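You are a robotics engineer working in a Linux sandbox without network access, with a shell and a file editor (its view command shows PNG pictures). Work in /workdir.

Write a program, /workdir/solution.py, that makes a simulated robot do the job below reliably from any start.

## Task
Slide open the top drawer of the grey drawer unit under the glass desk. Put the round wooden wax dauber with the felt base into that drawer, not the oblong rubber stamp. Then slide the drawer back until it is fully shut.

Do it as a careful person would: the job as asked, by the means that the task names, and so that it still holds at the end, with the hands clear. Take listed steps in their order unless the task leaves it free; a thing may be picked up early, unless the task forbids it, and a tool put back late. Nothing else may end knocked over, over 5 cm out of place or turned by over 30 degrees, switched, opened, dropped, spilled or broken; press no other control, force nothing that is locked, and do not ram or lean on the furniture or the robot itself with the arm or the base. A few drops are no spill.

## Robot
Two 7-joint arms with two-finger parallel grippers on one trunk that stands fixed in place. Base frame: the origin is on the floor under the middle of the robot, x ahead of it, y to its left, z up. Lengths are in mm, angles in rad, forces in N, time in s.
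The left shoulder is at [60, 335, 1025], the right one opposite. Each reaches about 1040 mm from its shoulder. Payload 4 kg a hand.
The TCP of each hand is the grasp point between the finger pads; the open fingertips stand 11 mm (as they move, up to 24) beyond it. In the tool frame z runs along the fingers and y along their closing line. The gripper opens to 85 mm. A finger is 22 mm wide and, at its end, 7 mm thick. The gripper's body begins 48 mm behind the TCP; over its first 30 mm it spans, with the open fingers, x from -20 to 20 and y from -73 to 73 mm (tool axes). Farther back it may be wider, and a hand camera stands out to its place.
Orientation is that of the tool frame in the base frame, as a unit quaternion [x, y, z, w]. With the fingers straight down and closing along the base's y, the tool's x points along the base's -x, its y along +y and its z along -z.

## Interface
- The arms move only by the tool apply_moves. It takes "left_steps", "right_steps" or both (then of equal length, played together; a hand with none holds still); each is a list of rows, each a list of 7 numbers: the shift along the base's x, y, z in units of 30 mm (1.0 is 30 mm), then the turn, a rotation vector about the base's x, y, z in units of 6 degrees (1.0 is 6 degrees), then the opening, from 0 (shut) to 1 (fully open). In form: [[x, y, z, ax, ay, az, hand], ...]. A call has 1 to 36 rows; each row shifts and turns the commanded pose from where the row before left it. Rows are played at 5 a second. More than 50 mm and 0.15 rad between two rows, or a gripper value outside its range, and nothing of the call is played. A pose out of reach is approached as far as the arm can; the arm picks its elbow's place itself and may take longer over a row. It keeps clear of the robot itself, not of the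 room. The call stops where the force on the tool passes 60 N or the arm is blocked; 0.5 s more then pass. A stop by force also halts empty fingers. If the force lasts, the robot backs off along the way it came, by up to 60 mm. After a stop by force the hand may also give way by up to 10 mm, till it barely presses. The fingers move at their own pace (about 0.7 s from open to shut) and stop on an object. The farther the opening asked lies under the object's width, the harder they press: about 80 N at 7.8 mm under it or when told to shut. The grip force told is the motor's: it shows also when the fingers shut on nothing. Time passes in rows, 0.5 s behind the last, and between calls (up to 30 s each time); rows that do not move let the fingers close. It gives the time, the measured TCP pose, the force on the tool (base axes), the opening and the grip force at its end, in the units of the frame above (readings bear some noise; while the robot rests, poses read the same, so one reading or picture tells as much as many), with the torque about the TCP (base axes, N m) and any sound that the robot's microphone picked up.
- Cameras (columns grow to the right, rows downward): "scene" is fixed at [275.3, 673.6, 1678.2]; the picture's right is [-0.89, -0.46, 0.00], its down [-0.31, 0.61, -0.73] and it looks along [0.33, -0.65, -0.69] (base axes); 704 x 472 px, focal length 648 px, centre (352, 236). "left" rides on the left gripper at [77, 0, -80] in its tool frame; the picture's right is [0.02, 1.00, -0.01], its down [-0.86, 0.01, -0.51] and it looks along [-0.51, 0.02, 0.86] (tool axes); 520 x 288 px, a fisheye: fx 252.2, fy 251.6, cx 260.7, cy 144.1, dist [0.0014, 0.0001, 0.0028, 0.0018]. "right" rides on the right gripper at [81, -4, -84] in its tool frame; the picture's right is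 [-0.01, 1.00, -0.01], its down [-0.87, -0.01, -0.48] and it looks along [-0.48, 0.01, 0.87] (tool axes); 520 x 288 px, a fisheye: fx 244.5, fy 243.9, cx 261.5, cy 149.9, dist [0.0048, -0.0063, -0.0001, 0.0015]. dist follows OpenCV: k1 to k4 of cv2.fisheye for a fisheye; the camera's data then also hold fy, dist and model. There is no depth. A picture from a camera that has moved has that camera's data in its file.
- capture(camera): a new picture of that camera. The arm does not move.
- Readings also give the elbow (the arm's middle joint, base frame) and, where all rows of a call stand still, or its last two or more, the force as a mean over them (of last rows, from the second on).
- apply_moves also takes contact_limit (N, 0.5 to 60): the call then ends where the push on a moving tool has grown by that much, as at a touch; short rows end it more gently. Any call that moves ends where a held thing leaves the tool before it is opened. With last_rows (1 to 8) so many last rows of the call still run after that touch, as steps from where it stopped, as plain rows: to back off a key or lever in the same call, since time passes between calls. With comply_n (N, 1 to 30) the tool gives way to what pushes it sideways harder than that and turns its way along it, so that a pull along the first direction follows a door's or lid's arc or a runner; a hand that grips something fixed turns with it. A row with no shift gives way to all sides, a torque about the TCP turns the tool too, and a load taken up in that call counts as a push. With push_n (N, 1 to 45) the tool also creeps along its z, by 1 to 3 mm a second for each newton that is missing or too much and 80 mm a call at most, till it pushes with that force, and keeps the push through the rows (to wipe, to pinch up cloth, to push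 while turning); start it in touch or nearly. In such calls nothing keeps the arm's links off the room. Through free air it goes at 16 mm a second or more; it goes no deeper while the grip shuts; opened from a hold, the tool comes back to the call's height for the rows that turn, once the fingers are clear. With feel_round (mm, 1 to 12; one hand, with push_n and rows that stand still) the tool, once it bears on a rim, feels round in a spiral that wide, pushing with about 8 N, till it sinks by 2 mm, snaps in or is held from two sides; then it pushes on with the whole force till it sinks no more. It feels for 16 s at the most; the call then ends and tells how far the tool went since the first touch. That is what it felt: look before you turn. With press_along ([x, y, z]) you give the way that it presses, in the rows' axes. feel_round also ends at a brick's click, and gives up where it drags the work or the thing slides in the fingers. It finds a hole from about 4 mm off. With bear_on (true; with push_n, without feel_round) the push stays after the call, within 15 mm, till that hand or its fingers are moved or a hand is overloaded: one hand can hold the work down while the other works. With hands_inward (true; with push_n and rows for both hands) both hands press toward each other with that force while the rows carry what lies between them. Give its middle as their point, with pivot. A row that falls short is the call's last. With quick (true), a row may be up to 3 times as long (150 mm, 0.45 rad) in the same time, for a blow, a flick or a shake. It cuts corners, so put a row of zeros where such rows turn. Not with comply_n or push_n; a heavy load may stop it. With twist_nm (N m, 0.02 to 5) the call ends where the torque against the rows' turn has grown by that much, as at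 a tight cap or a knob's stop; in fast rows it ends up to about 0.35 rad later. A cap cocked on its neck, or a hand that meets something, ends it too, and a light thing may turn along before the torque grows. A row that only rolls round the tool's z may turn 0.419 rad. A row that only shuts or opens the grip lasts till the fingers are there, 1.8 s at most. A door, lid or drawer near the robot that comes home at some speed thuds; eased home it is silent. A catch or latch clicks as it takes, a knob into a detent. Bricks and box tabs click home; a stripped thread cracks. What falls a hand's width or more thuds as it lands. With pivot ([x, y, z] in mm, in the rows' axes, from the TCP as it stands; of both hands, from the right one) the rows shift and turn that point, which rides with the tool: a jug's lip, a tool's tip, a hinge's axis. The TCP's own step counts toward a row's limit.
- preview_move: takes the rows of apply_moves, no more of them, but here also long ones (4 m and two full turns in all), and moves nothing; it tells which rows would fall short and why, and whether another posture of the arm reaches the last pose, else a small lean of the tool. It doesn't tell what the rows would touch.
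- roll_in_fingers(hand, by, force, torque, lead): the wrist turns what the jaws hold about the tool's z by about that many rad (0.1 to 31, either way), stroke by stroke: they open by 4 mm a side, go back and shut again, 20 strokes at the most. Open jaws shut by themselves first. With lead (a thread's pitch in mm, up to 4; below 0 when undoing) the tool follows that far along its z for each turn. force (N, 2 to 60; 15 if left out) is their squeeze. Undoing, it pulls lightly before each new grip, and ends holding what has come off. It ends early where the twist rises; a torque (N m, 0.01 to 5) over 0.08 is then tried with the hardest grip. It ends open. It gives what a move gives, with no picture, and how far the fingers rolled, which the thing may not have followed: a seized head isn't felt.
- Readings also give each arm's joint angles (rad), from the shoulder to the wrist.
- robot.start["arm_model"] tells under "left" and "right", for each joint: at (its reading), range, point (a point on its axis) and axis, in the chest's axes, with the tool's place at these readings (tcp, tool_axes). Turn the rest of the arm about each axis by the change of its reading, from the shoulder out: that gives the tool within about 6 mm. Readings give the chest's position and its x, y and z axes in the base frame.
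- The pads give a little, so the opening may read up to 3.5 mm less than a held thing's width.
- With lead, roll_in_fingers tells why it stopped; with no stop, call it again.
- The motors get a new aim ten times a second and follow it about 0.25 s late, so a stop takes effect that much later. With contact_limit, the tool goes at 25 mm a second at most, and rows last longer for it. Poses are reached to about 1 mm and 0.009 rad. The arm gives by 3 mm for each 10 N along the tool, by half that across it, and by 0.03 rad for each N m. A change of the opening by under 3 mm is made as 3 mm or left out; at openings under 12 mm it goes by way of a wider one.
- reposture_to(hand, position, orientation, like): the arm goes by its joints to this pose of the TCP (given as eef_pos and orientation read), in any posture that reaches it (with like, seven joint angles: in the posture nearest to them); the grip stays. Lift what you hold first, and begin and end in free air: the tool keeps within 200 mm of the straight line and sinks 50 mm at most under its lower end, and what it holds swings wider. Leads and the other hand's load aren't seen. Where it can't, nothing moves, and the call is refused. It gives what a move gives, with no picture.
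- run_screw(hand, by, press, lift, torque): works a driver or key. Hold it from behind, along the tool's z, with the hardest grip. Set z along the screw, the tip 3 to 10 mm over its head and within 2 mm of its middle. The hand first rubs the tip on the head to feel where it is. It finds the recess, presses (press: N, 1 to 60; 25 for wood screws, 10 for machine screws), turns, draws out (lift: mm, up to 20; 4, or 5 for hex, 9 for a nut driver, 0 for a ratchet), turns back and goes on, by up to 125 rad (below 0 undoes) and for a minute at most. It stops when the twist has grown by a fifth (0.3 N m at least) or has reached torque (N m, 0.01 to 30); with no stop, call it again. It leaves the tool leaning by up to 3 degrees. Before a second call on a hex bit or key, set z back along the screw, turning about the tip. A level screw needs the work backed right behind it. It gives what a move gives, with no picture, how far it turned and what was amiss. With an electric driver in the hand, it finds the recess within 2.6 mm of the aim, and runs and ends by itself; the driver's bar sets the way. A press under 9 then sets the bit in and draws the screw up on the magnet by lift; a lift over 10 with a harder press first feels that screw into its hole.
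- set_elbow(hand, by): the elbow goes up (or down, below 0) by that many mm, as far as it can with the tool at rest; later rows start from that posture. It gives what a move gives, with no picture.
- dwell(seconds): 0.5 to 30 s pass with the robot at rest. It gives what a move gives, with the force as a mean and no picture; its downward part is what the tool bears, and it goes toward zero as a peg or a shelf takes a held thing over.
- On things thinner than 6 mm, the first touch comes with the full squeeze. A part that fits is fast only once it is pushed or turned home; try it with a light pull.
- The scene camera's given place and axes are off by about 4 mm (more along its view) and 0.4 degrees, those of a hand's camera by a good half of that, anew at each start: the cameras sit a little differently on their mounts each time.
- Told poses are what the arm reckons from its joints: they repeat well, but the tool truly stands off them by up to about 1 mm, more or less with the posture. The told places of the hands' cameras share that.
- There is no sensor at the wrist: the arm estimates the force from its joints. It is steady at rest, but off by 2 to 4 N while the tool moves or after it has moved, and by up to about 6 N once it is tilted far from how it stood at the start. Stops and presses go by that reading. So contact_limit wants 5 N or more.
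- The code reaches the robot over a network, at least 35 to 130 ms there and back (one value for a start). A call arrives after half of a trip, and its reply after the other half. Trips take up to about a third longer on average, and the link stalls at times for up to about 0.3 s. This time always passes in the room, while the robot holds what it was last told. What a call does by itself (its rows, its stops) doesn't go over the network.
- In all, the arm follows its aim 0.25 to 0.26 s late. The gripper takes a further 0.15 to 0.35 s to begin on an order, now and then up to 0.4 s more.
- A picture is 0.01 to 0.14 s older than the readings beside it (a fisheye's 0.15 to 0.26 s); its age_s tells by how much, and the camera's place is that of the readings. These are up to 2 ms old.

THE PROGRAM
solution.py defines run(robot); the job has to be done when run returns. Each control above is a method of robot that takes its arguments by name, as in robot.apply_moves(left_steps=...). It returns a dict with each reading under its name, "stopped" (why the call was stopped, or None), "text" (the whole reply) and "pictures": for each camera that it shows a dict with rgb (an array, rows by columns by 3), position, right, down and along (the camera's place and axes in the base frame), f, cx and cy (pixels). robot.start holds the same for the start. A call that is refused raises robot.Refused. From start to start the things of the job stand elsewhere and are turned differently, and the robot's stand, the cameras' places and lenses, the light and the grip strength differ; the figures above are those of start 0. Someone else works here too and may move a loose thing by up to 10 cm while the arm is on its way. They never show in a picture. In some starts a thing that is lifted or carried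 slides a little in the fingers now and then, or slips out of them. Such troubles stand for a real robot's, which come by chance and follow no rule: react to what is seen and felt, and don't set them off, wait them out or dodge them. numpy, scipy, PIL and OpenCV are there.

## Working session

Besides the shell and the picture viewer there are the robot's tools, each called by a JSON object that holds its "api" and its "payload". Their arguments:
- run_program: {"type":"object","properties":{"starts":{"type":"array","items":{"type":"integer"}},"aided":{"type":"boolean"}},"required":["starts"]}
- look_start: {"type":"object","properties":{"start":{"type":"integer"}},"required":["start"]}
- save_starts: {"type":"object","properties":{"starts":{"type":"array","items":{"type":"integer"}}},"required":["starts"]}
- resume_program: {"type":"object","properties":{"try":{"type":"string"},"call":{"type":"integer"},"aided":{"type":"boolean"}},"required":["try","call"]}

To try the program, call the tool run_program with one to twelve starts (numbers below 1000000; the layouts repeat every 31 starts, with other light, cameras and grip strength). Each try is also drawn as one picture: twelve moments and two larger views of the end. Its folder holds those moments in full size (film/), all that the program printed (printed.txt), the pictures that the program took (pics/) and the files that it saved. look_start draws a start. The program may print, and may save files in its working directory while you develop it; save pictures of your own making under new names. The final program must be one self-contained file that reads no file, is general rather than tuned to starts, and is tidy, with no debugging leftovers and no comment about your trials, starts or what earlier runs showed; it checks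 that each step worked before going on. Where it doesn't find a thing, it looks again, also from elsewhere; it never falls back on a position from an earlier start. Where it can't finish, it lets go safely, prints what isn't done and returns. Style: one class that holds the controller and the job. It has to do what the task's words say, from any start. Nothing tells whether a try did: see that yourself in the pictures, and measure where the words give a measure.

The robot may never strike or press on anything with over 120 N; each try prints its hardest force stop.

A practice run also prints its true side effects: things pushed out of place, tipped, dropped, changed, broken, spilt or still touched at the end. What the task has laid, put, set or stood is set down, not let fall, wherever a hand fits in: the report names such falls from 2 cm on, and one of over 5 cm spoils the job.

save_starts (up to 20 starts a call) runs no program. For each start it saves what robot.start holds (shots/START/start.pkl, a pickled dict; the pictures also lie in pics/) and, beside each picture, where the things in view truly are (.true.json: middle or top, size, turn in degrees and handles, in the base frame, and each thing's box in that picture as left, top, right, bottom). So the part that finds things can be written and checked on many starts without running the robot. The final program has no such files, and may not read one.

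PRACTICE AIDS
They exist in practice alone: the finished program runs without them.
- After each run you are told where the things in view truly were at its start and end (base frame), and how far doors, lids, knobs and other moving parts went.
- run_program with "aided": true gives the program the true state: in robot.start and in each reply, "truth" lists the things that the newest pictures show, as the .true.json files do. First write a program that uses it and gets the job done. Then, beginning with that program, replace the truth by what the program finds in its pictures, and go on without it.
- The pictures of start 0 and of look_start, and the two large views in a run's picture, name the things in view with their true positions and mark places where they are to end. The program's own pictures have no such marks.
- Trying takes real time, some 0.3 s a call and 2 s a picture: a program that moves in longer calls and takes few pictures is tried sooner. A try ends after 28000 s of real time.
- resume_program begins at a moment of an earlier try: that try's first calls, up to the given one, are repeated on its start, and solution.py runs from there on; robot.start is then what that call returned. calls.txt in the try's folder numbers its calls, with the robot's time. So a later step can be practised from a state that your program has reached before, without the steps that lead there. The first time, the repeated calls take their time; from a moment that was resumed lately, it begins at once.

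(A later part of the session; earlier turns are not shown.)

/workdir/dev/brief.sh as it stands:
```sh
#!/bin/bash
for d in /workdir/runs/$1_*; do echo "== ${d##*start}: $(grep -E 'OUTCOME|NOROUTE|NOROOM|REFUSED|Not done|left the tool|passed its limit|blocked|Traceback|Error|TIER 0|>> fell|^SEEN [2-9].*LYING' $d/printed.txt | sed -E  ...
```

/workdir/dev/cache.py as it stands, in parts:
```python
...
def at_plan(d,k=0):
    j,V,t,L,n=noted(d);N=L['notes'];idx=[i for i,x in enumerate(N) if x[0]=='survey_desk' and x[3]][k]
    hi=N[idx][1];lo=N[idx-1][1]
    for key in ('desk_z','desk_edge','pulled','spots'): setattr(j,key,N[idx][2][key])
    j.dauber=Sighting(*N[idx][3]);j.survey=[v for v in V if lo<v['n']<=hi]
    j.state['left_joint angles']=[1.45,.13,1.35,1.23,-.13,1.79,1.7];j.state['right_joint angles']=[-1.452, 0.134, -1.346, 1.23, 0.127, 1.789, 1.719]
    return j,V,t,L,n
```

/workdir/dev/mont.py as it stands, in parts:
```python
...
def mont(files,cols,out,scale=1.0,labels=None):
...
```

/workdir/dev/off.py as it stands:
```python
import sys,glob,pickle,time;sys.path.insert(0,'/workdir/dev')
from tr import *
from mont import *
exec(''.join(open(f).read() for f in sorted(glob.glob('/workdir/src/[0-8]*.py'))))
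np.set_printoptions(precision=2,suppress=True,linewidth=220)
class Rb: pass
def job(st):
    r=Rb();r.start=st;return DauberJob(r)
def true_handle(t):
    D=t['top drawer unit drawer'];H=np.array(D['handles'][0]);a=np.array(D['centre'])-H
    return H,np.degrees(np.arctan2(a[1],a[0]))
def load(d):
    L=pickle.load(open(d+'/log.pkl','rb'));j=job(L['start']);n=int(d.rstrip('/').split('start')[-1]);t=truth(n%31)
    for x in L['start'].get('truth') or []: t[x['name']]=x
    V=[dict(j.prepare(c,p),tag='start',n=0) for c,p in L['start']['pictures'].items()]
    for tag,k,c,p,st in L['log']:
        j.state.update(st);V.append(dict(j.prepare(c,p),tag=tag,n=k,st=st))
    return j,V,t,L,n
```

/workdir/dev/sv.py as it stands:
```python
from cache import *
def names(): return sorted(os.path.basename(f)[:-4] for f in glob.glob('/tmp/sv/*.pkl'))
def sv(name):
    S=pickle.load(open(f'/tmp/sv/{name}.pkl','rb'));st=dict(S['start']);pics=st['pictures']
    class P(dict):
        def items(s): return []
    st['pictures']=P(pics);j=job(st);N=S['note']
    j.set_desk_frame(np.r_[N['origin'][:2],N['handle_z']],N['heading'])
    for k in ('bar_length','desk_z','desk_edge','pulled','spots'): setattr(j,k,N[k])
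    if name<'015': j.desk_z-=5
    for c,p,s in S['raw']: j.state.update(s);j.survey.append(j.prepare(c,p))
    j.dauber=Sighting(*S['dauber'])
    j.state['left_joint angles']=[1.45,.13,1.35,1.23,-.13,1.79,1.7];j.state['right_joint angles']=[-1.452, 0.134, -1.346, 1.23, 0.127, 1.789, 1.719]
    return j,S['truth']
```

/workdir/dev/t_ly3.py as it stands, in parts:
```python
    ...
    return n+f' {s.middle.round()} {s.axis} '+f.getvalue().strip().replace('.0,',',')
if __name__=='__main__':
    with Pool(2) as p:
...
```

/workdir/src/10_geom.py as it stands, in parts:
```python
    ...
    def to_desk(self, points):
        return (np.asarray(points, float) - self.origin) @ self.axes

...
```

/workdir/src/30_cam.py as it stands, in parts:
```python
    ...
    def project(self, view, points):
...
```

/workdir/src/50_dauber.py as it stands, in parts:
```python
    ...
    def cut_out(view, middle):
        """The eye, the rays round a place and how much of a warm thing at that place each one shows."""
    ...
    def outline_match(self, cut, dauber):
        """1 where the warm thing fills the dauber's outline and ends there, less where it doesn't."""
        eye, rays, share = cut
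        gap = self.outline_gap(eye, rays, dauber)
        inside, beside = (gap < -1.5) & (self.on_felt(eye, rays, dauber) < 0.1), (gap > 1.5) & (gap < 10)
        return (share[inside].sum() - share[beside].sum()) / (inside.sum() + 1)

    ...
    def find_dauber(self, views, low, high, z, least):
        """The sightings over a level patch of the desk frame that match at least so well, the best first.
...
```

```bash
cd /workdir && bash dev/brief.sh 019; grep -v '^ *$' runs/019_start195/printed.txt | sed -n '/>> verify\|>> transfer_dauber/,$p' | cut -c1-260 | head -120
```

```text
== 189: stowed;
== 190: stowed;
== 191: stowed;
== 195: SLIP[752.7, 199.6, 903.8];lost;>> fell_into_drawer 69;Not done: putting the dauber into the drawer (the dauber isn't to be seen).;
== 196: stowed;
== 206: stowed;SLIP[723.7, -186.5, 564.3];
== 207: missed;stowed;
== 208: stowed;
== 212: stowed;
== 216: stowed;
>> transfer_dauber 45
   # 46 repos left 140.0 dq 0.01 of 0.91 in 9.0 [478.5, 390.4, 1227.2] F [0.1, -3.0, -2.1] w 85.2 el [ 142.  177. 1408.]  
   # 47 repos left 143.3 dq 0.01 of 0.92 in 3.3 [379.8, 419.9, 1230.1] F [-0.9, -1.7, -0.8] w 85.2 el [  83.  290. 1443.]  
TIER 1 5
PLAN left 160 444 merit 81 [29.25 20.18 26.98  0.28] [336  47   0] -53.0 
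PLAN left 160 278 merit 98 [42.68 23.29 24.8   0.54] [356  47   0] -144.0 [[235, 317, 872], [227, 319, 900], [161, 313, 900], [12, 250, 900], [-99, 30, 900]]
   # 48 repos left 156.9 dq 0.01 of 1.40 in 13.6 [607.8, 378.2, 1207.6] F [-0.9, -1.0, 0.1] w 85.2 el [ 184.  266. 1422.]  
   # 49 repos left 162.2 dq 0.06 of 1.56 in 5.3 [935.1, 287.6, 965.3] F [-1.1, -0.3, 0.9] w 85.2 el [ 416.  275. 1243.]  
>> take_dauber 49
   # 50 apply left 163.6 n2 [935.0, 287.7, 965.4] F [-1.1, -0.2, 0.9] w 65.2 el [ 416.  275. 1243.]  
CLOSE 1.0 [ 0.64 -0.83 -0.88]
   # 52 apply left 166.6 n11 [953.2, 286.0, 915.3] F [-1.9, -1.4, -0.5] w 65.2 el [ 436.  278. 1206.]  
CLOSE 1.0 [-0.04  0.33  0.28]
   # 54 apply left 169.3 n10 [970.5, 286.4, 871.3] F [-1.4, -2.4, 1.0] w 65.2 el [ 454.  280. 1165.]  
CLOSE 1.0 [ 0.18 -0.76 -0.  ]
   # 56 apply left 171.3 n2 [970.4, 286.2, 872.1] F [-1.4, -2.3, 1.2] w 37.2 el [ 453.  280. 1166.]  
>> carry 56
   # 57 apply left 172.5 n3 [961.4, 287.1, 899.8] F [0.1, -0.9, -0.7] w 37.2 el [ 444.  277. 1188.]  
   # 58 apply left 173.9 n4 [896.1, 274.6, 900.7] F [-1.2, -0.8, -1.3] w 37.2 el [ 407.  311. 1262.]  
   # 59 apply left 176.7 n9 [752.7, 199.6, 903.8] F [0.2, -0.3, 0.2] w 0.0 el [ 361.  422. 1304.] stopped in row 9 (left hand): the held thing left the tool; the commanded pose is now the  
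   # 60 apply left 177.7 n2 [753.2, 200.2, 903.6] F [0.2, -0.2, 0.0] w 0.0 el [ 361.  422. 1304.]  
   # 61 apply left 179.5 n2 [753.2, 200.1, 903.6] F [0.2, -0.3, 0.1] w 65.2 el [ 361.  422. 1304.]  
   # 62 apply left 180.8 n4 [753.3, 200.1, 933.7] F [-0.3, 0.6, 1.0] w 65.2 el [ 349.  414. 1318.]  
OUTCOME lost
>> survey_desk 62
   # 63 repos left 184.6 dq 0.03 of 0.79 in 3.8 [653.0, 138.5, 1058.5] F [0.1, -0.6, -1.1] w 65.2 el [ 307.  276. 1361.]  
   # 64 repos left 190.5 dq 0.05 of 1.77 in 5.9 [678.5, -40.6, 1185.6] F [-1.6, -1.5, -0.5] w 65.2 el [ 239.  151. 1361.]  
   # 66 repos left 193.5 dq 0.03 of 0.62 in 3.0 [661.6, 188.1, 1186.2] F [-0.4, -1.4, -1.1] w 65.2 el [ 158.  287. 1432.]  
   # 68 repos left 197.1 dq 0.03 of 0.83 in 3.6 [643.9, 417.8, 1185.6] F [-1.4, -0.1, 0.5] w 65.2 el [ 114.  342. 1442.]  
SEEN 3 [([8.0, 252.0, 854.0], '', 0.98)]
>> fell_into_drawer 69
   # 70 repos left 203.9 dq 0.03 of 0.58 in 6.8 [525.2, 434.3, 1191.3] F [-0.9, -1.4, -1.1] w 65.2 el [  88.  340. 1445.]  
   # 71 repos left 206.4 dq 0.07 of 0.58 in 2.5 [380.3, 419.3, 1230.2] F [0.4, -1.2, 0.6] w 65.2 el [  64.  336. 1446.]  
   # 72 repos right 210.1 dq 0.03 of 0.80 in 3.7 [534.3, -303.1, 1119.4] F [-0.5, -0.4, 0.7] w 85.2 el [ 113. -223. 1428.]  
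   # 73 repos right 213.3 dq 0.03 of 0.82 in 3.2 [587.4, -167.9, 963.6] F [0.6, -0.3, 0.1] w 85.2 el [ 160. -159. 1396.]  
   # 74 repos right 216.5 dq 0.01 of 0.86 in 3.2 [525.7, -65.2, 817.1] F [1.8, 1.1, 0.5] w 85.2 el [ 216. -116. 1352.]  
   # 76 repos right 219.5 dq 0.01 of 0.53 in 3.0 [551.0, 9.7, 778.2] F [0.7, 0.2, -1.0] w 85.2 el [ 214.  -34. 1281.]  
   # 77 repos right 221.8 dq 0.00 of 0.54 in 2.3 [531.9, 17.9, 723.5] F [1.0, 0.9, -0.4] w 85.2 el [ 188.   32. 1196.]  
   # 79 repos right 225.5 dq 0.01 of 0.67 in 3.7 [549.5, 86.8, 748.1] F [1.3, 0.8, -0.3] w 85.2 el [ 211.   -5. 1246.]  
   # 80 repos right 228.2 dq 0.03 of 0.65 in 2.7 [553.0, 73.9, 777.1] F [0.3, 2.1, -1.6] w 85.2 el [ 221.  -45. 1289.]  
   # 81 repos right 230.8 dq 0.04 of 0.56 in 2.6 [489.2, 78.4, 698.8] F [0.8, 1.7, 0.3] w 85.2 el [ 220.   -5. 1240.]  
   # 82 repos right 233.2 dq 0.02 of 0.57 in 2.4 [503.3, 29.5, 720.9] F [-1.4, 1.3, -1.8] w 85.2 el [ 217.   25. 1188.]  
   # 84 repos right 236.5 dq 0.02 of 0.64 in 3.3 [537.1, 68.2, 697.0] F [-0.1, 1.2, -0.6] w 85.2 el [ 217.    9. 1218.]  
   # 85 repos right 239.1 dq 0.06 of 0.64 in 2.6 [621.9, 60.9, 785.4] F [1.2, 0.6, -1.6] w 85.2 el [ 224.  -16. 1251.]  
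   # 86 repos right 241.5 dq 0.03 of 0.58 in 2.4 [593.4, -35.9, 722.6] F [1.5, 1.6, 0.3] w 85.2 el [ 291.  -31. 1210.]  
   # 87 repos right 243.8 dq 0.01 of 0.53 in 2.3 [540.4, -122.3, 711.8] F [1.8, 2.7, -0.7] w 85.2 el [ 345.  -52. 1162.]  
   # 89 repos right 247.0 dq 0.03 of 0.64 in 3.2 [537.4, -104.9, 706.3] F [1.5, 0.8, 0.2] w 85.2 el [ 383. -137. 1213.]  
   # 90 repos right 249.6 dq 0.04 of 0.65 in 2.6 [508.1, -158.9, 721.2] F [2.3, 1.5, 0.3] w 85.2 el [ 392. -234. 1265.]  
SEEN 5 []
>> survey_desk 91
   # 92 repos right 258.4 dq 0.03 of 0.90 in 8.8 [666.2, -405.5, 854.9] F [0.4, 2.2, -1.7] w 85.2 el [ 313. -311. 1361.]  
   # 93 repos right 262.5 dq 0.01 of 0.91 in 4.1 [576.0, -517.7, 1042.1] F [0.7, 1.6, -1.4] w 85.2 el [ 197. -347. 1422.]  
   # 94 repos right 265.9 dq 0.12 of 0.91 in 3.4 [380.0, -420.2, 1229.5] F [1.1, 0.1, -1.3] w 85.2 el [  65. -336. 1446.]  
   # 95 repos left 269.7 dq 0.03 of 0.96 in 3.8 [829.6, 336.7, 1185.8] F [-1.3, -1.2, 1.2] w 65.2 el [ 291.  339. 1376.]  
   # 97 repos left 272.2 dq 0.06 of 0.48 in 2.5 [848.9, 87.7, 1185.2] F [-2.1, -0.9, 0.5] w 65.2 el [ 349.  211. 1307.]  
   # 99 repos left 274.1 dq 0.06 of 0.38 in 1.9 [707.6, -167.7, 1219.2] F [0.1, -0.1, 0.6] w 65.2 el [ 278.  117. 1315.]  
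   # 101 repos left 277.1 dq 0.03 of 0.56 in 3.0 [807.3, 236.8, 1177.6] F [0.0, -1.1, 0.2] w 65.2 el [ 299.  280. 1367.]  
   # 102 repos left 280.2 dq 0.02 of 0.58 in 3.1 [678.0, 640.4, 1185.9] F [-0.4, -0.4, 0.5] w 65.2 el [ 229.  388. 1406.]  
SEEN 4 [([5.0, 262.0, 859.0], '', 0.8)]
   # 104 repos left 300.7 dq 0.05 of 0.88 in 20.5 [641.7, 448.7, 1023.7] F [-0.5, -0.4, 0.2] w 65.2 el [ 270.  409. 1381.]  
   # 105 repos left 304.0 dq 0.03 of 0.89 in 3.3 [612.4, 357.3, 1010.6] F [1.1, -1.6, 0.7] w 65.2 el [ 312.  426. 1348.]  
   # 107 repos left 307.7 dq 0.01 of 0.82 in 3.7 [530.6, 270.9, 836.7] F [0.3, 0.3, 2.4] w 65.2 el [ 301.  394. 1364.]  
   # 108 repos left 310.8 dq 0.01 of 0.80 in 3.1 [539.5, 293.1, 815.7] F [0.1, -0.5, -0.6] w 65.2 el [ 284.  359. 1380.]  
   # 109 repos left 313.9 dq 0.02 of 0.82 in 3.1 [632.0, 204.1, 997.9] F [-0.9, -0.3, -1.0] w 65.2 el [ 262.  333. 1394.]  
   # 111 repos left 316.9 dq 0.01 of 0.62 in 3.0 [735.7, 147.3, 1056.7] F [-1.6, -0.2, -1.2] w 65.2 el [ 339.  215. 1318.]  
   # 112 repos left 319.3 dq 0.00 of 0.63 in 2.4 [640.6, 45.8, 1009.3] F [-1.1, -0.9, -2.3] w 65.2 el [ 323.   61. 1215.]  
SEEN 7 [([8.0, 253.0, 853.0], '', 0.95)]
>> survey_desk 113
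   # 114 repos left 325.1 dq 0.01 of 0.93 in 5.8 [764.2, -206.3, 1222.0] F [0.4, 0.5, -0.8] w 65.2 el [ 285.   79. 1277.]  
   # 115 repos left 328.6 dq 0.12 of 0.93 in 3.5 [685.3, -315.1, 1228.4] F [0.8, 0.5, 0.1] w 65.2 el [ 242.  111. 1335.]  
   # 116 repos left 332.0 dq 0.01 of 0.92 in 3.4 [677.9, -34.4, 1186.2] F [-0.7, -0.8, -1.1] w 65.2 el [ 198.  154. 1381.]  
   # 118 repos left 334.7 dq 0.05 of 0.45 in 2.7 [661.0, 188.4, 1185.4] F [-0.9, -1.6, -0.7] w 65.2 el [ 139.  241. 1428.]  
   # 120 repos left 338.5 dq 0.09 of 0.88 in 3.8 [644.2, 417.9, 1185.8] F [-1.3, -2.2, 0.4] w 65.2 el [ 124.  292. 1439.]  
   # 122 repos left 341.6 dq 0.01 of 0.67 in 3.1 [830.0, 336.4, 1184.8] F [-2.3, -1.5, -0.8] w 65.2 el [ 293.  297. 1373.]  
   # 124 repos left 344.1 dq 0.00 of 0.49 in 2.5 [848.8, 88.1, 1185.2] F [-1.6, -0.1, -1.1] w 65.2 el [ 343.  195. 1306.]  
SEEN 5 [([8.0, 253.0, 853.0], '', 0.99)]
Not done: putting the dauber into the drawer (the dauber isn't to be seen).
>> shut_drawer 125
   # 126 repos left 352.7 dq 0.08 of 0.83 in 8.6 [379.7, 420.1, 1230.4] F [-0.4, -2.0, -0.1] w 65.2 el [  64.  336. 1446.]  
   # 127 repos right 358.7 dq 0.03 of 1.12 in 6.0 [422.5, -250.1, 879.7] F [-0.8, 1.0, -1.3] w 85.2 el [ 278. -208. 1363.]  
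   # 128 repos right 361.1 dq 0.03 of 0.55 in 2.4 [484.0, -167.2, 760.1] F [-0.3, 0.3, -0.1] w 85.2 el [ 331. -106. 1257.]  
   # 129 repos right 363.4 dq 0.02 of 0.56 in 2.3 [420.1, -61.1, 592.2] F [1.8, 1.4, 0.1] w 85.2 el [ 341.  -30. 1115.]  
STROKE right 288 stop 0 room 18 [ 0.63 -0.17 -0.75]
   # 130 apply right 365.0 n2 [420.4, -61.0, 592.6] F [1.9, 1.5, -0.8] w 42.4 el [ 342.  -31. 1115.]  
   # 131 apply right 369.6 n20 [471.0, -71.3, 534.3] F [0.3, 0.9, 0.8] w 42.4 el [ 370.  -49. 1067.]  
   # 132 apply right 371.2 n2 [470.3, -70.4, 534.6] F [0.4, 0.8, -0.1] w 12.4 el [ 368.  -47. 1068.]  
   # 133 apply right 376.9 n26 [739.5, -49.2, 534.1] F [-1.6, 0.4, -0.7] w 12.4 el [ 422. -115. 1015.]  
   # 134 apply right 381.6 n29 [757.8, -47.6, 534.0] F [-2.8, 2.0, -1.0] w 12.4 el [ 423. -119.  999.] stopped in row 21 (right hand): the force on the tool changed by as much as was asked; the ['heard: click']
   # 135 apply right 384.3 n17 [757.9, -47.5, 533.9] F [-1.8, 1.8, -1.2] w 12.4 el [ 422. -118.  998.] stopped in row 10 (right hand): the force on the tool changed by as much as was asked; the 
   # 136 apply right 385.9 n2 [757.8, -47.8, 535.0] F [0.7, 1.1, -1.5] w 42.0 el [ 422. -116. 1000.]  
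   # 137 apply right 387.4 n4 [729.9, -35.7, 568.1] F [0.6, 0.8, -2.0] w 42.0 el [ 414. -103. 1044.]  
   # 138 apply right 389.0 n2 [729.8, -35.8, 567.8] F [0.6, 0.8, -2.0] w 85.2 el [ 414. -103. 1044.]  
>> find_drawer 138
   # 139 repos right 393.0 dq 0.02 of 0.96 in 4.0 [534.1, 45.2, 601.5] F [0.9, 0.4, -2.1] w 85.2 el [ 344.  -64. 1185.]  
   # 140 repos right 396.6 dq 0.01 of 0.98 in 3.6 [580.3, -61.2, 819.7] F [0.9, 1.5, -2.1] w 85.2 el [ 247.  -79. 1306.]  
PULLED 5.0 -0.4 [0.91 0.55 0.95 0.06]
   # 142 repos right 399.9 dq 0.04 of 0.82 in 3.3 [642.7, -140.0, 962.7] F [1.0, 1.2, -2.6] w 85.2 el [ 175. -123. 1373.]  
   # 143 repos right 403.1 dq 0.05 of 0.81 in 3.2 [575.7, -284.1, 1124.7] F [1.6, 1.7, -2.9] w 85.2 el [ 117. -210. 1424.]  
   # 144 repos right 406.3 dq 0.04 of 0.84 in 3.2 [379.8, -420.3, 1229.9] F [1.3, 1.0, -0.3] w 85.2 el [  85. -287. 1443.]  
END 406.3
```

View /workdir/runs/019_start195/film.png

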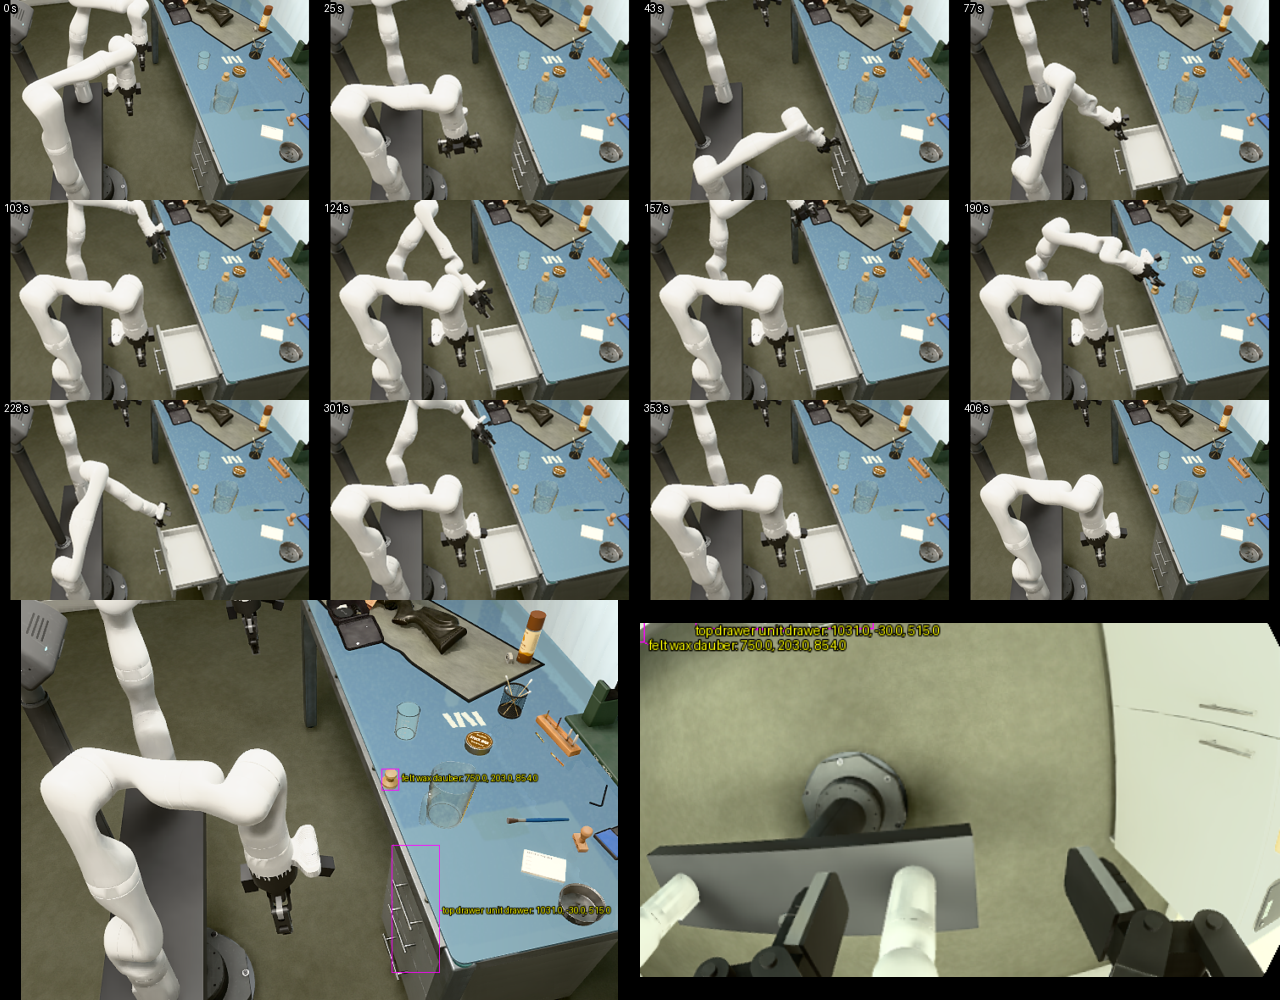

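```bash
cd /workdir/dev && cat cache.py t_stamp.py mksv.py; ls /tmp/sv | wc -l
```

```text
from off import *
import os
def runs(pat='00[5678]_*'):
    return [d for d in sorted(glob.glob('/workdir/runs/'+pat)) if os.path.exists(d+'/log.pkl')]
def ready(d):
    j,V,t,L,n=load(d)
    H,hd=true_handle(t); j.set_desk_frame(H,hd); j.desk_z=t['felt wax dauber']['foot_top_z'][0]; j.desk_edge=-40
    return j,V,t,L,n
def noted(d,name='survey_desk'):
    j,V,t,L,n=load('/workdir/runs/'+d if d[0]!='/' else d)
    N=[x for x in L['notes'] if x[0]==name][0][2]
    j.set_desk_frame(np.r_[N['origin'][:2],N['handle_z']],N['heading'])
    for k in ('bar_length','desk_z','desk_edge','pulled','spots'): setattr(j,k,N[k])
    return j,V,t,L,n
def at_plan(d,k=0):
    j,V,t,L,n=noted(d);N=L['notes'];idx=[i for i,x in enumerate(N) if x[0]=='survey_desk' and x[3]][k]
    hi=N[idx][1];lo=N[idx-1][1]
    for key in ('desk_z','desk_edge','pulled','spots'): setattr(j,key,N[idx][2][key])
    j.dauber=Sighting(*N[idx][3]);j.survey=[v for v in V if lo<v['n']<=hi]
    j.state['left_joint angles']=[1.45,.13,1.35,1.23,-.13,1.79,1.7];j.state['right_joint angles']=[-1.452, 0.134, -1.346, 1.23, 0.127, 1.789, 1.719]
    return j,V,t,L,n
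from cache import *
ims=[];lab=[]
for d in runs('00[678]*'):
    j,V,t,L,n=ready(d);z=j.desk_z
    U=[v for v in V if v['tag'] in ('first','high','low')]
    if len(U)<4: continue
    P=j.warm_spots(U,(300,-160),(480,50),j.desk_z)
    if not len(P): continue
    p=P[0];s=f'{d[-11:]} {j.to_desk(p)[:2].round()}'
    for ly in (0,1):
        f=j.fit_dauber(U,p,j.desk_z,ly);s+=f' | m{f.match:.2f} {f.radius:.0f}x{f.height:.0f} dz{f.middle[2]-f.height/2-z:.0f} {j.dbg}'
    print(s)
    v=min([v for v in U if v['tag']=='low'],key=lambda v:np.linalg.norm(v['position']-p))
    ims.append(cv2.getRectSubPix(np.ascontiguousarray(v['rgb'][...,::-1]),(56,56),tuple(j.project(v,p))));lab.append(n)
mont(ims,9,'/workdir/dev/o.png',3.0,lab)
from cache import *
import io,contextlib
os.makedirs('/tmp/sv',exist_ok=True)
for d in sum([runs(p) for p in sys.argv[1:]],[]):
    try: j,V,t,L,n=noted(d)
    except Exception as e: continue
    N=L['notes'];last=None
    for k,idx in enumerate([i for i,x in enumerate(N) if x[0]=='survey_desk' and x[3]]):
        hi=N[idx][1];lo=N[idx-1][1];U=[v for v in V if lo<v['n']<=hi]
        if len(U)<5 or (last is not None and np.allclose(last,N[idx][3][0])): continue
        last=N[idx][3][0]
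        raw=[(c,p,st) for tag,m,c,p,st in L['log'] if lo<m<=hi]
        st={a:b for a,b in L['start'].items()}
        pickle.dump(dict(start=st,raw=raw,note=N[idx][2],dauber=N[idx][3],truth={**t,**L['truth']}),open(f"/tmp/sv/{os.path.basename(d).replace('_start','_')}_{k}.pkl",'wb'))
125
```

```bash
cd /workdir && for s in 206 207; do echo == $s; grep -v '^ *$' runs/019_start$s/printed.txt | sed -n '/>> transfer_dauber/,$p' | grep -v 'repos' | cut -c1-230 | head -70; done
```

```text
== 206
>> transfer_dauber 44
TIER 1 5
PLAN left 157 557 merit 63 [21.76 17.79 31.26  0.43] [324  50   0] -155.0 
PLAN left 157 291 merit 79 [28.69 17.92 32.76  0.52] [316  44   0] -159.0 [[184, 288, 905], [167, 302, 934], [8, 266, 934], [-78, 205, 934], [-115, -84, 934]]
>> take_dauber 49
   # 50 apply left 166.1 n2 [878.1, 121.2, 990.6] F [-0.5, 4.5, -3.3] w 65.2 el [ 410.  311. 1258.]  
CLOSE 0.99 [1.57 1.25 2.7 ]
   # 52 apply left 169.5 n12 [899.8, 98.1, 942.3] F [-0.6, 3.2, -3.5] w 65.2 el [ 434.  297. 1216.]  
CLOSE 1.0 [ 0.38 -0.31  0.81]
   # 54 apply left 173.0 n10 [917.9, 82.2, 905.5] F [0.9, 3.2, -3.2] w 65.2 el [ 452.  287. 1171.]  
CLOSE 1.0 [-0.31  0.57 -0.58]
   # 56 apply left 175.6 n2 [917.3, 82.2, 905.4] F [1.9, 2.4, -2.6] w 37.1 el [ 452.  287. 1173.]  
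>> carry 56
   # 57 apply left 177.0 n4 [900.9, 97.4, 933.3] F [1.9, 2.9, -5.6] w 37.1 el [ 437.  298. 1210.]  
   # 58 apply left 179.7 n10 [737.6, 82.1, 934.0] F [1.1, 2.3, -3.6] w 37.1 el [ 344.  337. 1335.]  
   # 59 apply left 181.5 n6 [646.1, 28.7, 934.9] F [1.5, 3.3, -4.0] w 37.1 el [ 311.  335. 1362.]  
   # 60 apply left 185.6 n17 [579.5, -254.8, 931.9] F [0.0, 3.5, -3.8] w 37.1 el [ 333.  162. 1297.]  
   # 61 apply left 189.6 n17 [579.9, -254.8, 641.4] F [1.1, 3.1, -2.6] w 37.1 el [ 451.  180. 1069.]  
>> set_down 61
   # 62 apply left 193.9 n31 [580.1, -255.1, 605.6] F [0.2, 2.7, -2.7] w 37.1 el [ 453.  181. 1033.] stopped in row 19 (left hand): the force on the tool changed by as much as was asked; the  
   # 63 apply left 195.2 n16 [580.1, -255.4, 605.6] F [0.2, 2.8, -3.2] w 37.1 el [ 453.  180. 1034.] stopped in row 3 (left hand): the force on the tool changed by as much as was asked; the c 
   # 64 apply left 196.6 n2 [580.1, -255.4, 605.6] F [0.2, 2.8, -3.5] w 64.7 el [ 453.  180. 1034.]  
   # 65 apply left 198.0 n4 [578.9, -255.3, 635.5] F [1.4, 2.5, -4.9] w 64.7 el [ 451.  180. 1064.]  
   # 66 apply left 200.4 n9 [581.0, -254.5, 852.1] F [0.8, 2.7, -2.1] w 64.7 el [ 376.  169. 1251.]  
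SEEN 1 [([-113.0, -88.0, 584.0], '', 0.93)]
OUTCOME stowed
>> shut_drawer 71
STROKE right 307 stop 0 room 14 [ 0.6  -0.34 -0.72]
   # 73 apply right 219.8 n2 [352.1, -119.3, 640.8] F [0.5, -0.3, 1.0] w 42.9 el [ 193.   40. 1176.]  
   # 74 apply right 224.4 n20 [396.1, -149.9, 586.2] F [-0.1, -0.6, 0.8] w 42.9 el [ 229.   44. 1115.]  
   # 75 apply right 226.0 n2 [396.7, -149.9, 587.5] F [0.6, -1.4, 2.9] w 12.8 el [ 229.   44. 1116.]  
   # 76 apply right 232.2 n28 [684.0, -179.2, 587.1] F [-1.8, -2.1, 1.8] w 12.8 el [ 390.  -78. 1094.]  
   # 77 apply right 237.5 n29 [705.0, -181.0, 584.7] F [-1.9, -0.4, 0.9] w 12.8 el [ 401.  -91. 1086.] stopped in row 23 (right hand): the force on the tool changed by as much as was asked; the ['heard: click']
   # 78 apply right 241.5 n17 [710.2, -180.8, 578.8] F [-24.5, 1.9, 2.2] w 12.5 el [ 406.  -96. 1079.]  
   # 79 apply right 245.5 n17 [722.7, -186.4, 565.6] F [-23.1, 4.6, 1.5] w 9.3 el [ 413. -104. 1062.]  
   # 80 apply right 247.3 n17 [723.7, -186.5, 564.3] F [-3.2, 1.5, 1.4] w 9.3 el [ 413. -104. 1061.] stopped in row 5 (right hand): the held thing left the tool; the commanded pose is now the 
   # 81 apply right 248.9 n2 [717.5, -186.9, 558.4] F [-8.6, 0.7, -3.9] w 41.2 el [ 412. -102. 1058.]  
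   # 82 apply right 250.4 n4 [699.2, -166.5, 596.3] F [-0.2, -0.4, -0.5] w 42.0 el [ 397.  -89. 1097.]  
   # 83 apply right 252.0 n2 [699.1, -166.7, 596.0] F [-0.1, -0.4, -0.3] w 85.3 el [ 397.  -89. 1096.]  
>> find_drawer 83
PULLED -7.0 -22.0 [0.2  0.56 0.35 0.06]
PULLED -7.0 -22.0 [0.21 0.59 0.35 0.08]
END 274.5
== 207
>> transfer_dauber 44
TIER 1 5
PLAN left 141 401 merit 71 [65.91 37.25 15.17  0.78] [332  56   0] -161.0 
PLAN left 141 266 merit 87 [61.1  36.07 26.5   0.82] [28 53  0] -130.0 [[71, 415, 885], [61, 410, 913], [-30, 324, 913], [-98, 250, 913], [-143, 63, 913]]
>> take_dauber 48
   # 49 apply left 164.9 n2 [801.7, 325.6, 969.3] F [1.3, 0.8, -0.8] w 59.1 el [ 340.  213. 1316.]  
CLOSE 0.99 [-0.1   0.03  1.41]
   # 51 apply left 168.2 n12 [829.9, 340.5, 923.0] F [1.8, 0.9, -1.4] w 59.1 el [ 374.  221. 1283.]  
CLOSE 0.07 [ 8.58  1.08 -5.23]
   # 53 apply left 170.0 n4 [801.8, 324.7, 968.6] F [1.2, 1.7, -1.0] w 59.1 el [ 340.  213. 1316.]  
OUTCOME missed
>> survey_desk 53
SEEN 3 [([33.0, 379.0, 865.0], '', 0.99)]
SEEN 6 [([32.0, 379.0, 865.0], '', 0.99)]
>> transfer_dauber 70
TIER 1 5
PLAN left 152 392 merit 78 [59.99 14.82 16.21  0.63] [ 8 62  0] -56.0 
PLAN left 152 266 merit 88 [67.09 34.16 27.4   0.86] [356  59   0] -140.0 [[32, 379, 885], [22, 380, 915], [-22, 334, 915], [-113, 250, 915], [-155, 33, 915]]
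PLAN right 73 442 merit 26 [21.15 30.7   3.35  0.45] [36 26  0] -3.0 
PLAN right 73 235 merit 68 [35.81 35.3  21.74  0.36] [28 26  0] -1.0 [[32, 379, 885], [-42, 345, 935], [-145, 180, 935], [-139, 44, 935], [-173, 51, 935]]
>> take_dauber 76
   # 77 apply left 251.8 n2 [791.1, 314.8, 983.0] F [0.2, 0.9, -2.7] w 59.1 el [ 334.  335. 1344.]  
CLOSE 0.99 [-0.86  0.06  0.36]
   # 79 apply left 255.1 n12 [803.4, 315.3, 928.7] F [0.8, 0.1, -0.9] w 59.1 el [ 356.  335. 1323.]  
CLOSE 0.99 [-0.4   0.35  0.17]
   # 81 apply left 258.0 n10 [812.1, 313.0, 884.9] F [1.2, 0.5, -1.7] w 59.1 el [ 378.  335. 1300.]  
CLOSE 1.0 [-0.03 -0.14 -0.26]
   # 83 apply left 260.5 n2 [811.9, 312.9, 885.0] F [1.1, 0.5, -1.5] w 32.3 el [ 378.  335. 1300.]  
>> carry 83
   # 84 apply left 261.7 n3 [800.9, 313.7, 913.6] F [0.4, -0.3, -2.6] w 32.3 el [ 361.  335. 1318.]  
   # 85 apply left 263.3 n4 [761.9, 265.6, 915.7] F [0.5, 0.9, -1.0] w 32.3 el [ 336.  317. 1343.]  
   # 86 apply left 265.4 n7 [675.4, 178.1, 915.0] F [2.0, 0.6, -2.7] w 32.3 el [ 283.  275. 1378.]  
   # 87 apply left 268.7 n13 [644.6, -42.3, 915.1] F [0.3, 0.3, -2.5] w 32.3 el [ 327.  247. 1339.]  
   # 88 apply left 272.7 n17 [644.8, -42.4, 614.9] F [-1.0, -0.9, -1.9] w 32.3 el [ 437.  194. 1154.]  
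>> set_down 88
   # 89 apply left 276.5 n31 [645.1, -42.4, 585.3] F [-0.5, 0.1, 0.2] w 32.3 el [ 443.  190. 1128.] stopped in row 15 (left hand): the force on the tool changed by as much as was asked; the  
   # 90 apply left 277.9 n19 [644.7, -42.0, 585.3] F [1.3, 0.5, -1.9] w 32.3 el [ 443.  190. 1128.] stopped in row 4 (left hand): the force on the tool changed by as much as was asked; the c 
   # 91 apply left 279.5 n2 [644.7, -41.9, 585.3] F [1.3, 0.5, -2.2] w 59.7 el [ 443.  190. 1128.]  
   # 92 apply left 281.0 n4 [644.3, -42.0, 615.0] F [0.2, -1.3, -1.7] w 59.7 el [ 437.  194. 1154.]  
   # 93 apply left 283.4 n9 [644.1, -41.8, 833.9] F [-0.9, 0.4, -3.3] w 59.7 el [ 358.  233. 1305.]  
SEEN 1 [([-152.0, 33.0, 565.0], '', 0.94)]
OUTCOME stowed
>> shut_drawer 98
STROKE right 338 stop 0 room 13 [ 0.63 -0.17 -0.75]
   # 101 apply right 304.8 n2 [411.7, -73.0, 618.0] F [2.3, 0.0, 0.6] w 41.9 el [ 336.  -34. 1141.]  
   # 102 apply right 309.5 n20 [459.3, -82.9, 559.7] F [2.2, 0.9, 1.8] w 41.9 el [ 367.  -49. 1089.]  
   # 103 apply right 311.3 n2 [459.0, -83.0, 558.6] F [1.3, 0.9, 1.9] w 11.6 el [ 367.  -49. 1089.]  
   # 104 apply right 318.0 n30 [778.5, -63.4, 559.1] F [2.3, -0.5, 1.1] w 11.6 el [ 438. -147. 1047.]  
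   # 105 apply right 322.2 n29 [795.7, -62.3, 559.1] F [-2.2, -4.1, 2.1] w 11.6 el [ 442. -155. 1036.] stopped in row 18 (right hand): the force on the tool changed by as much as was asked; the ['heard: click']
   # 106 apply right 324.7 n17 [795.7, -62.3, 559.1] F [0.1, -2.8, 1.2] w 11.6 el [ 443. -155. 1036.] stopped in row 9 (right hand): the force on the tool changed by as much as was asked; the  
   # 107 apply right 326.2 n2 [795.7, -61.1, 559.8] F [2.6, -0.2, 0.5] w 41.9 el [ 442. -154. 1037.]  
   # 108 apply right 327.6 n4 [766.9, -56.3, 594.0] F [2.7, 1.4, 0.4] w 41.9 el [ 431. -141. 1086.]  
   # 109 apply right 329.3 n2 [767.0, -56.1, 593.3] F [3.1, 0.3, -0.4] w 85.1 el [ 430. -140. 1084.]  
>> find_drawer 109
PULLED -2.0 0.9 [0.33 0.95 0.35 0.13]
END 346.6
```

```bash
cd /workdir && python3 - <<'E'
import glob,re
for d in sorted(glob.glob('runs/01[1-9]_*')):
    try: L=open(d+'/printed.txt').read().split('\n')
    except: continue
    try: i=max(k for k,l in enumerate(L) if l.startswith('STROKE') and 'stop 0' in l)
    except: continue
    out=[];prev=None
    for l in L[i+3:i+10]:
        m=re.search(r'n(\d+) \[([^\]]+)\] F \[([^\]]+)\] w ([\d.]+)',l)
        if not m: break
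        p=[float(x) for x in m[2].split(',')];w=float(m[4])
        if w>30: break
        if prev: out.append('%.1f%s%s'%(((p[0]-prev[0])**2+(p[1]-prev[1])**2)**.5,'S' if 'stopped' in l else '','C' if 'click' in l else '')+('(dz%.0f)'%(p[2]-prev[2]) if abs(p[2]-prev[2])>1.5 else '')+('T' if 'thud' in l else ''))
        prev=p
    print(d[5:],L[i][7:17],out)
E
```

```text
011_start65 right 16 s []
011_start67 right 95 s []
011_start69 right 272  []
011_start73 left 299 s []
011_start76 right 303  []
011_start77 right 340  []
011_start78 right 304  []
011_start79 right 90 s []
011_start80 right 94 s []
011_start87 left 94 st []
011_start89 right 289  []
013_start101 right 299  ['276.8', '21.2SC', '1.2S']
013_start1013 right 344  ['325.7', '20.2SC', '0.1S']
013_start1014 right 280  ['256.8', '24.2SC', '0.1S']
013_start106 right 285  ['263.6', '21.7SC', '0.1S']
013_start64 right 324  ['302.9', '19.7SC', '0.8S']
013_start65 right 297  ['278.9', '18.5SC', '0.1S']
013_start90 right 302  ['282.7', '20.0SC', '0.0S']
013_start91 right 305  ['283.3', '22.1SC', '0.0S']
013_start92 right 83 s ['65.0', '21.0SC', '0.3S']
013_start93 right 320  ['300.5', '19.8SC', '0.2S']
013_start99 right 84 s ['63.8', '19.3SC', '0.2S']
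014_start105 right 295  ['277.6', '15.6SC', '0.1S', '0.1S', '0.2S']
014_start106 right 287  ['265.5', '21.9SC', '0.1S']
014_start69 right 299  ['276.0', '23.6SC', '0.0S']
014_start73 left 306 s ['284.0', '20.5SC', '0.9S']
014_start76 right 300  ['281.1', '17.0SC', '0.0S']
014_start77 right 314  ['293.8', '21.3SC', '0.0S']
014_start89 right 287  ['265.8', '21.4SC', '0.0S']
014_start91 right 303  ['282.2', '20.7SC', '0.1S']
015_start125 right 290  ['261.8', '29.3SC', '1.0S']
015_start127 right 289  ['269.4', '19.5SC', '0.0S']
015_start128 right 337  ['317.9', '18.0SC', '0.1S']
015_start133 right 294  ['276.5', '20.3SC', '0.1S']
015_start134 left 322 s ['306.0', '14.4SC', '0.0S']
015_start136 right 303  ['280.6', '22.8SC', '0.1S']
015_start143 right 303  ['285.2', '17.7SC', '0.0S']
015_start144 right 95 s ['77.2', '16.8SC', '0.9S']
015_start146 right 94 s ['74.5', '18.9SC', '0.1S']
015_start148 left 278 s ['258.1', '21.0SC', '0.0S']
015_start150 left 305 s ['286.9', '16.0SC', '0.1S', '0.1S']
017_start1014 right 276  ['249.7', '26.3SC', '0.2S']
017_start133 right 293  ['274.5', '21.6SC', '0.1S']
017_start144 right 289  ['269.7', '18.4SC', '0.1S']
017_start147 left 324 s ['305.9', '16.4SC', '0.1S']
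017_start159 right 329  ['310.5', '18.9SC', '0.1S']
017_start163 right 99 s ['80.3', '19.3SC', '0.2S']
017_start164 right 290  ['270.9', '18.2SC', '0.2S']
017_start176 right 344  ['326.5', '17.9SC', '0.0S']
017_start179 left 290 s ['272.1', '19.0SC', '0.1S']
017_start181 left 302 s ['282.1', '19.3SC', '1.0S']
017_start185 right 87 s ['65.2', '22.0SC', '0.1S']
018_start0 right 330  ['313.5', '12.1SC', '0.0S', '0.1S', '0.1S']
018_start1 right 289  ['267.7', '25.5SC', '0.1S']
018_start12 right 288  ['263.5', '23.5SC', '1.6S', '0.0S']
018_start13 right 284  ['265.0', '20.1SC', '0.0S']
018_start19 right 284  ['261.4', '22.9SC', '0.0S']
018_start2 right 314  ['293.4', '18.5SC', '0.2S', '0.3S', '0.2S']
018_start29 right 292  ['272.2', '19.0SC', '0.0S']
018_start3 right 298  ['276.2', '20.9SC', '0.8S']
018_start7 right 91 s ['72.9', '17.7SC', '0.0S']
018_start9 right 285  ['267.4', '17.0SC', '0.1S']
019_start189 right 287  ['258.6', '28.8SC', '0.1S']
019_start190 right 334  ['315.5', '18.5SC', '0.1S']
019_start191 right 93 s ['75.1', '17.2SC', '0.1S']
019_start195 right 288  ['270.0', '18.4SC', '0.1S']
019_start196 left 332 s ['314.6', '16.4SC', '0.1S']
019_start206 right 307  ['288.8', '21.1SC(dz-2)', '5.2(dz-6)', '13.7(dz-13)', '1.0S']
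019_start207 right 338  ['320.1', '17.2SC', '0.0S']
019_start208 right 286  ['269.2', '17.8SC', '0.0S']
019_start212 left 297 s ['279.2', '16.6SC', '0.7S']
019_start216 right 87 s ['65.3', '21.4SC', '0.0S']
```

```bash
cd /workdir && grep -h -A6 '^STROKE' runs/019_start206/printed.txt | head -9 | cut -c1-250; python3 - <<'E'
import pickle
L=pickle.load(open('/workdir/runs/019_start206/log.pkl','rb'))
print(L['log'][-1][4].keys())
print({k:v for k,v in L['log'][-1][4].items() if 'hear' in k or 'sound' in k})
E
```

```text
STROKE right 0 stop 306 room 15 [ 0.6  -0.34 -0.72]
   # 14 apply right 43.2 n2 [657.2, -150.4, 641.1] F [0.7, 0.3, -1.5] w 42.3 el [ 387.  -98. 1154.]  
   # 15 apply right 47.8 n20 [702.3, -180.6, 584.9] F [-1.4, 0.0, 1.7] w 42.3 el [ 417. -120. 1097.]  
   # 16 apply right 49.9 n2 [702.9, -180.7, 586.2] F [0.2, -0.7, 3.6] w 12.8 el [ 417. -119. 1097.]  
   # 17 apply right 56.3 n29 [397.4, -149.7, 586.6] F [3.0, 0.7, 6.0] w 12.8 el [ 283.   15. 1116.]  
   # 18 apply right 58.3 n2 [397.4, -149.7, 586.6] F [1.2, -1.0, 0.4] w 42.3 el [ 283.   15. 1116.]  
   # 19 apply right 59.7 n4 [371.2, -133.2, 618.0] F [0.6, -1.5, 0.8] w 42.3 el [ 263.   16. 1151.]  
--
STROKE right 307 stop 0 room 14 [ 0.6  -0.34 -0.72]
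dict_keys(['stopped', 't', 'left_eef_pos', 'left_orientation', 'left_contact_force', 'left_ft_torque', 'left_grip_width', 'left_grasp_force', 'left_joint angles', 'left_elbow', 'right_eef_pos', 'right_orientation', 'right_contact_force', 'right_ft_torque', 'right_grip_width', 'right_grasp_force', 'right_joint angles', 'right_elbow', 'chest position', 'chest axes', 'arm_model', 'taken', 'left_mean force', 'right_mean force', "right joints allow a turn about the tool's z of", "left joints allow a turn about the tool's z of", 'stopped in row 19 (left hand)', 'stopped in row 3 (left hand)', 'heard', 'stopped in row 23 (right hand)', 'stopped in row 5 (right hand)'])
{'heard': 'click'}
```

```bash
cd /workdir/dev && cat > t_may.py <<'E'
from cache import *
import io,contextlib
j,V,t,L,n=at_plan('019_start195')
U=[v for v in V if 62<v['n']<70]
f=j.find_dauber(U,(j.desk_edge-10,-400),(520,950),j.desk_z,.75)
s=f[0];print(j.desk_edge)
print([round(j.outline_match(c,s),2) if c else None for c in (j.cut_out(v,s.middle) for v in j.survey)])
ims=[cv2.getRectSubPix(np.ascontiguousarray(v['rgb'][...,::-1]),(90,90),tuple(map(float,j.project(v,s.middle)))) for v in j.survey+U]
mont(ims,9,'/workdir/dev/o.png',1.6,['']*9)
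E
python3 t_may.py
```

```text
SEEN 3 [([8.0, 252.0, 854.0], '', 0.98)]
-16.0
[None, np.float64(0.04), None, None, np.float64(0.34), np.float64(0.35)]
```

View /workdir/dev/o.png

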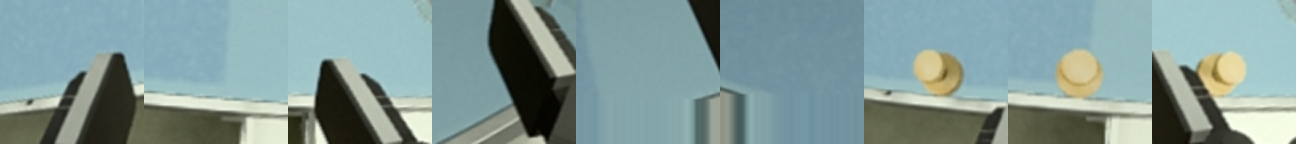

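```bash
cd /workdir/dev && python3 mksv.py '019*' && cat > t_may.py <<'E'
from sv import *
import io,contextlib
from multiprocessing import Pool
def one(p):
    a,b=p
    j,t=sv(a);k,_=sv(b);j.desk_z=j.desk_z;out=''
    with contextlib.redirect_stdout(io.StringIO()):
        for V in (k.survey[:3],k.survey):
            for s in j.find_dauber(V,(j.desk_edge-10,-400),(520,950),j.desk_z,.66):
                real=np.linalg.norm(s.middle-k.dauber.middle)<35
                if np.linalg.norm(s.middle-j.dauber.middle)<45: continue
                m=[round(float(j.outline_match(c,s)),2) for c in (j.cut_out(v,s.middle) for v in j.survey) if c]
                out+=f"{b} {len(V)} {'REAL ' if real else 'other'} {j.to_desk(s.middle).round()[:2]} {s.match:.2f} med {np.median(m) if m else -9:.2f} {m}\n"
    return out
if __name__=='__main__':
    N=names();P=[(a,b) for a,b in zip(N,N[1:]) if a.rsplit('_',1)[0]==b.rsplit('_',1)[0]]
    print(len(P))
    with Pool(2) as p:
        for s in p.imap(one,P): print(s,end='',flush=True)
E
time python3 t_may.py > /tmp/may.txt; grep REAL /tmp/may.txt | sort -k1,1 | awk '{print}' | cut -c1-120 | head -70; echo; grep other /tmp/may.txt | cut -c1-120
```

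```text
Still running in the background as job /tmp/bash_jobs.1000/028639e94461 (pid 9133).
```

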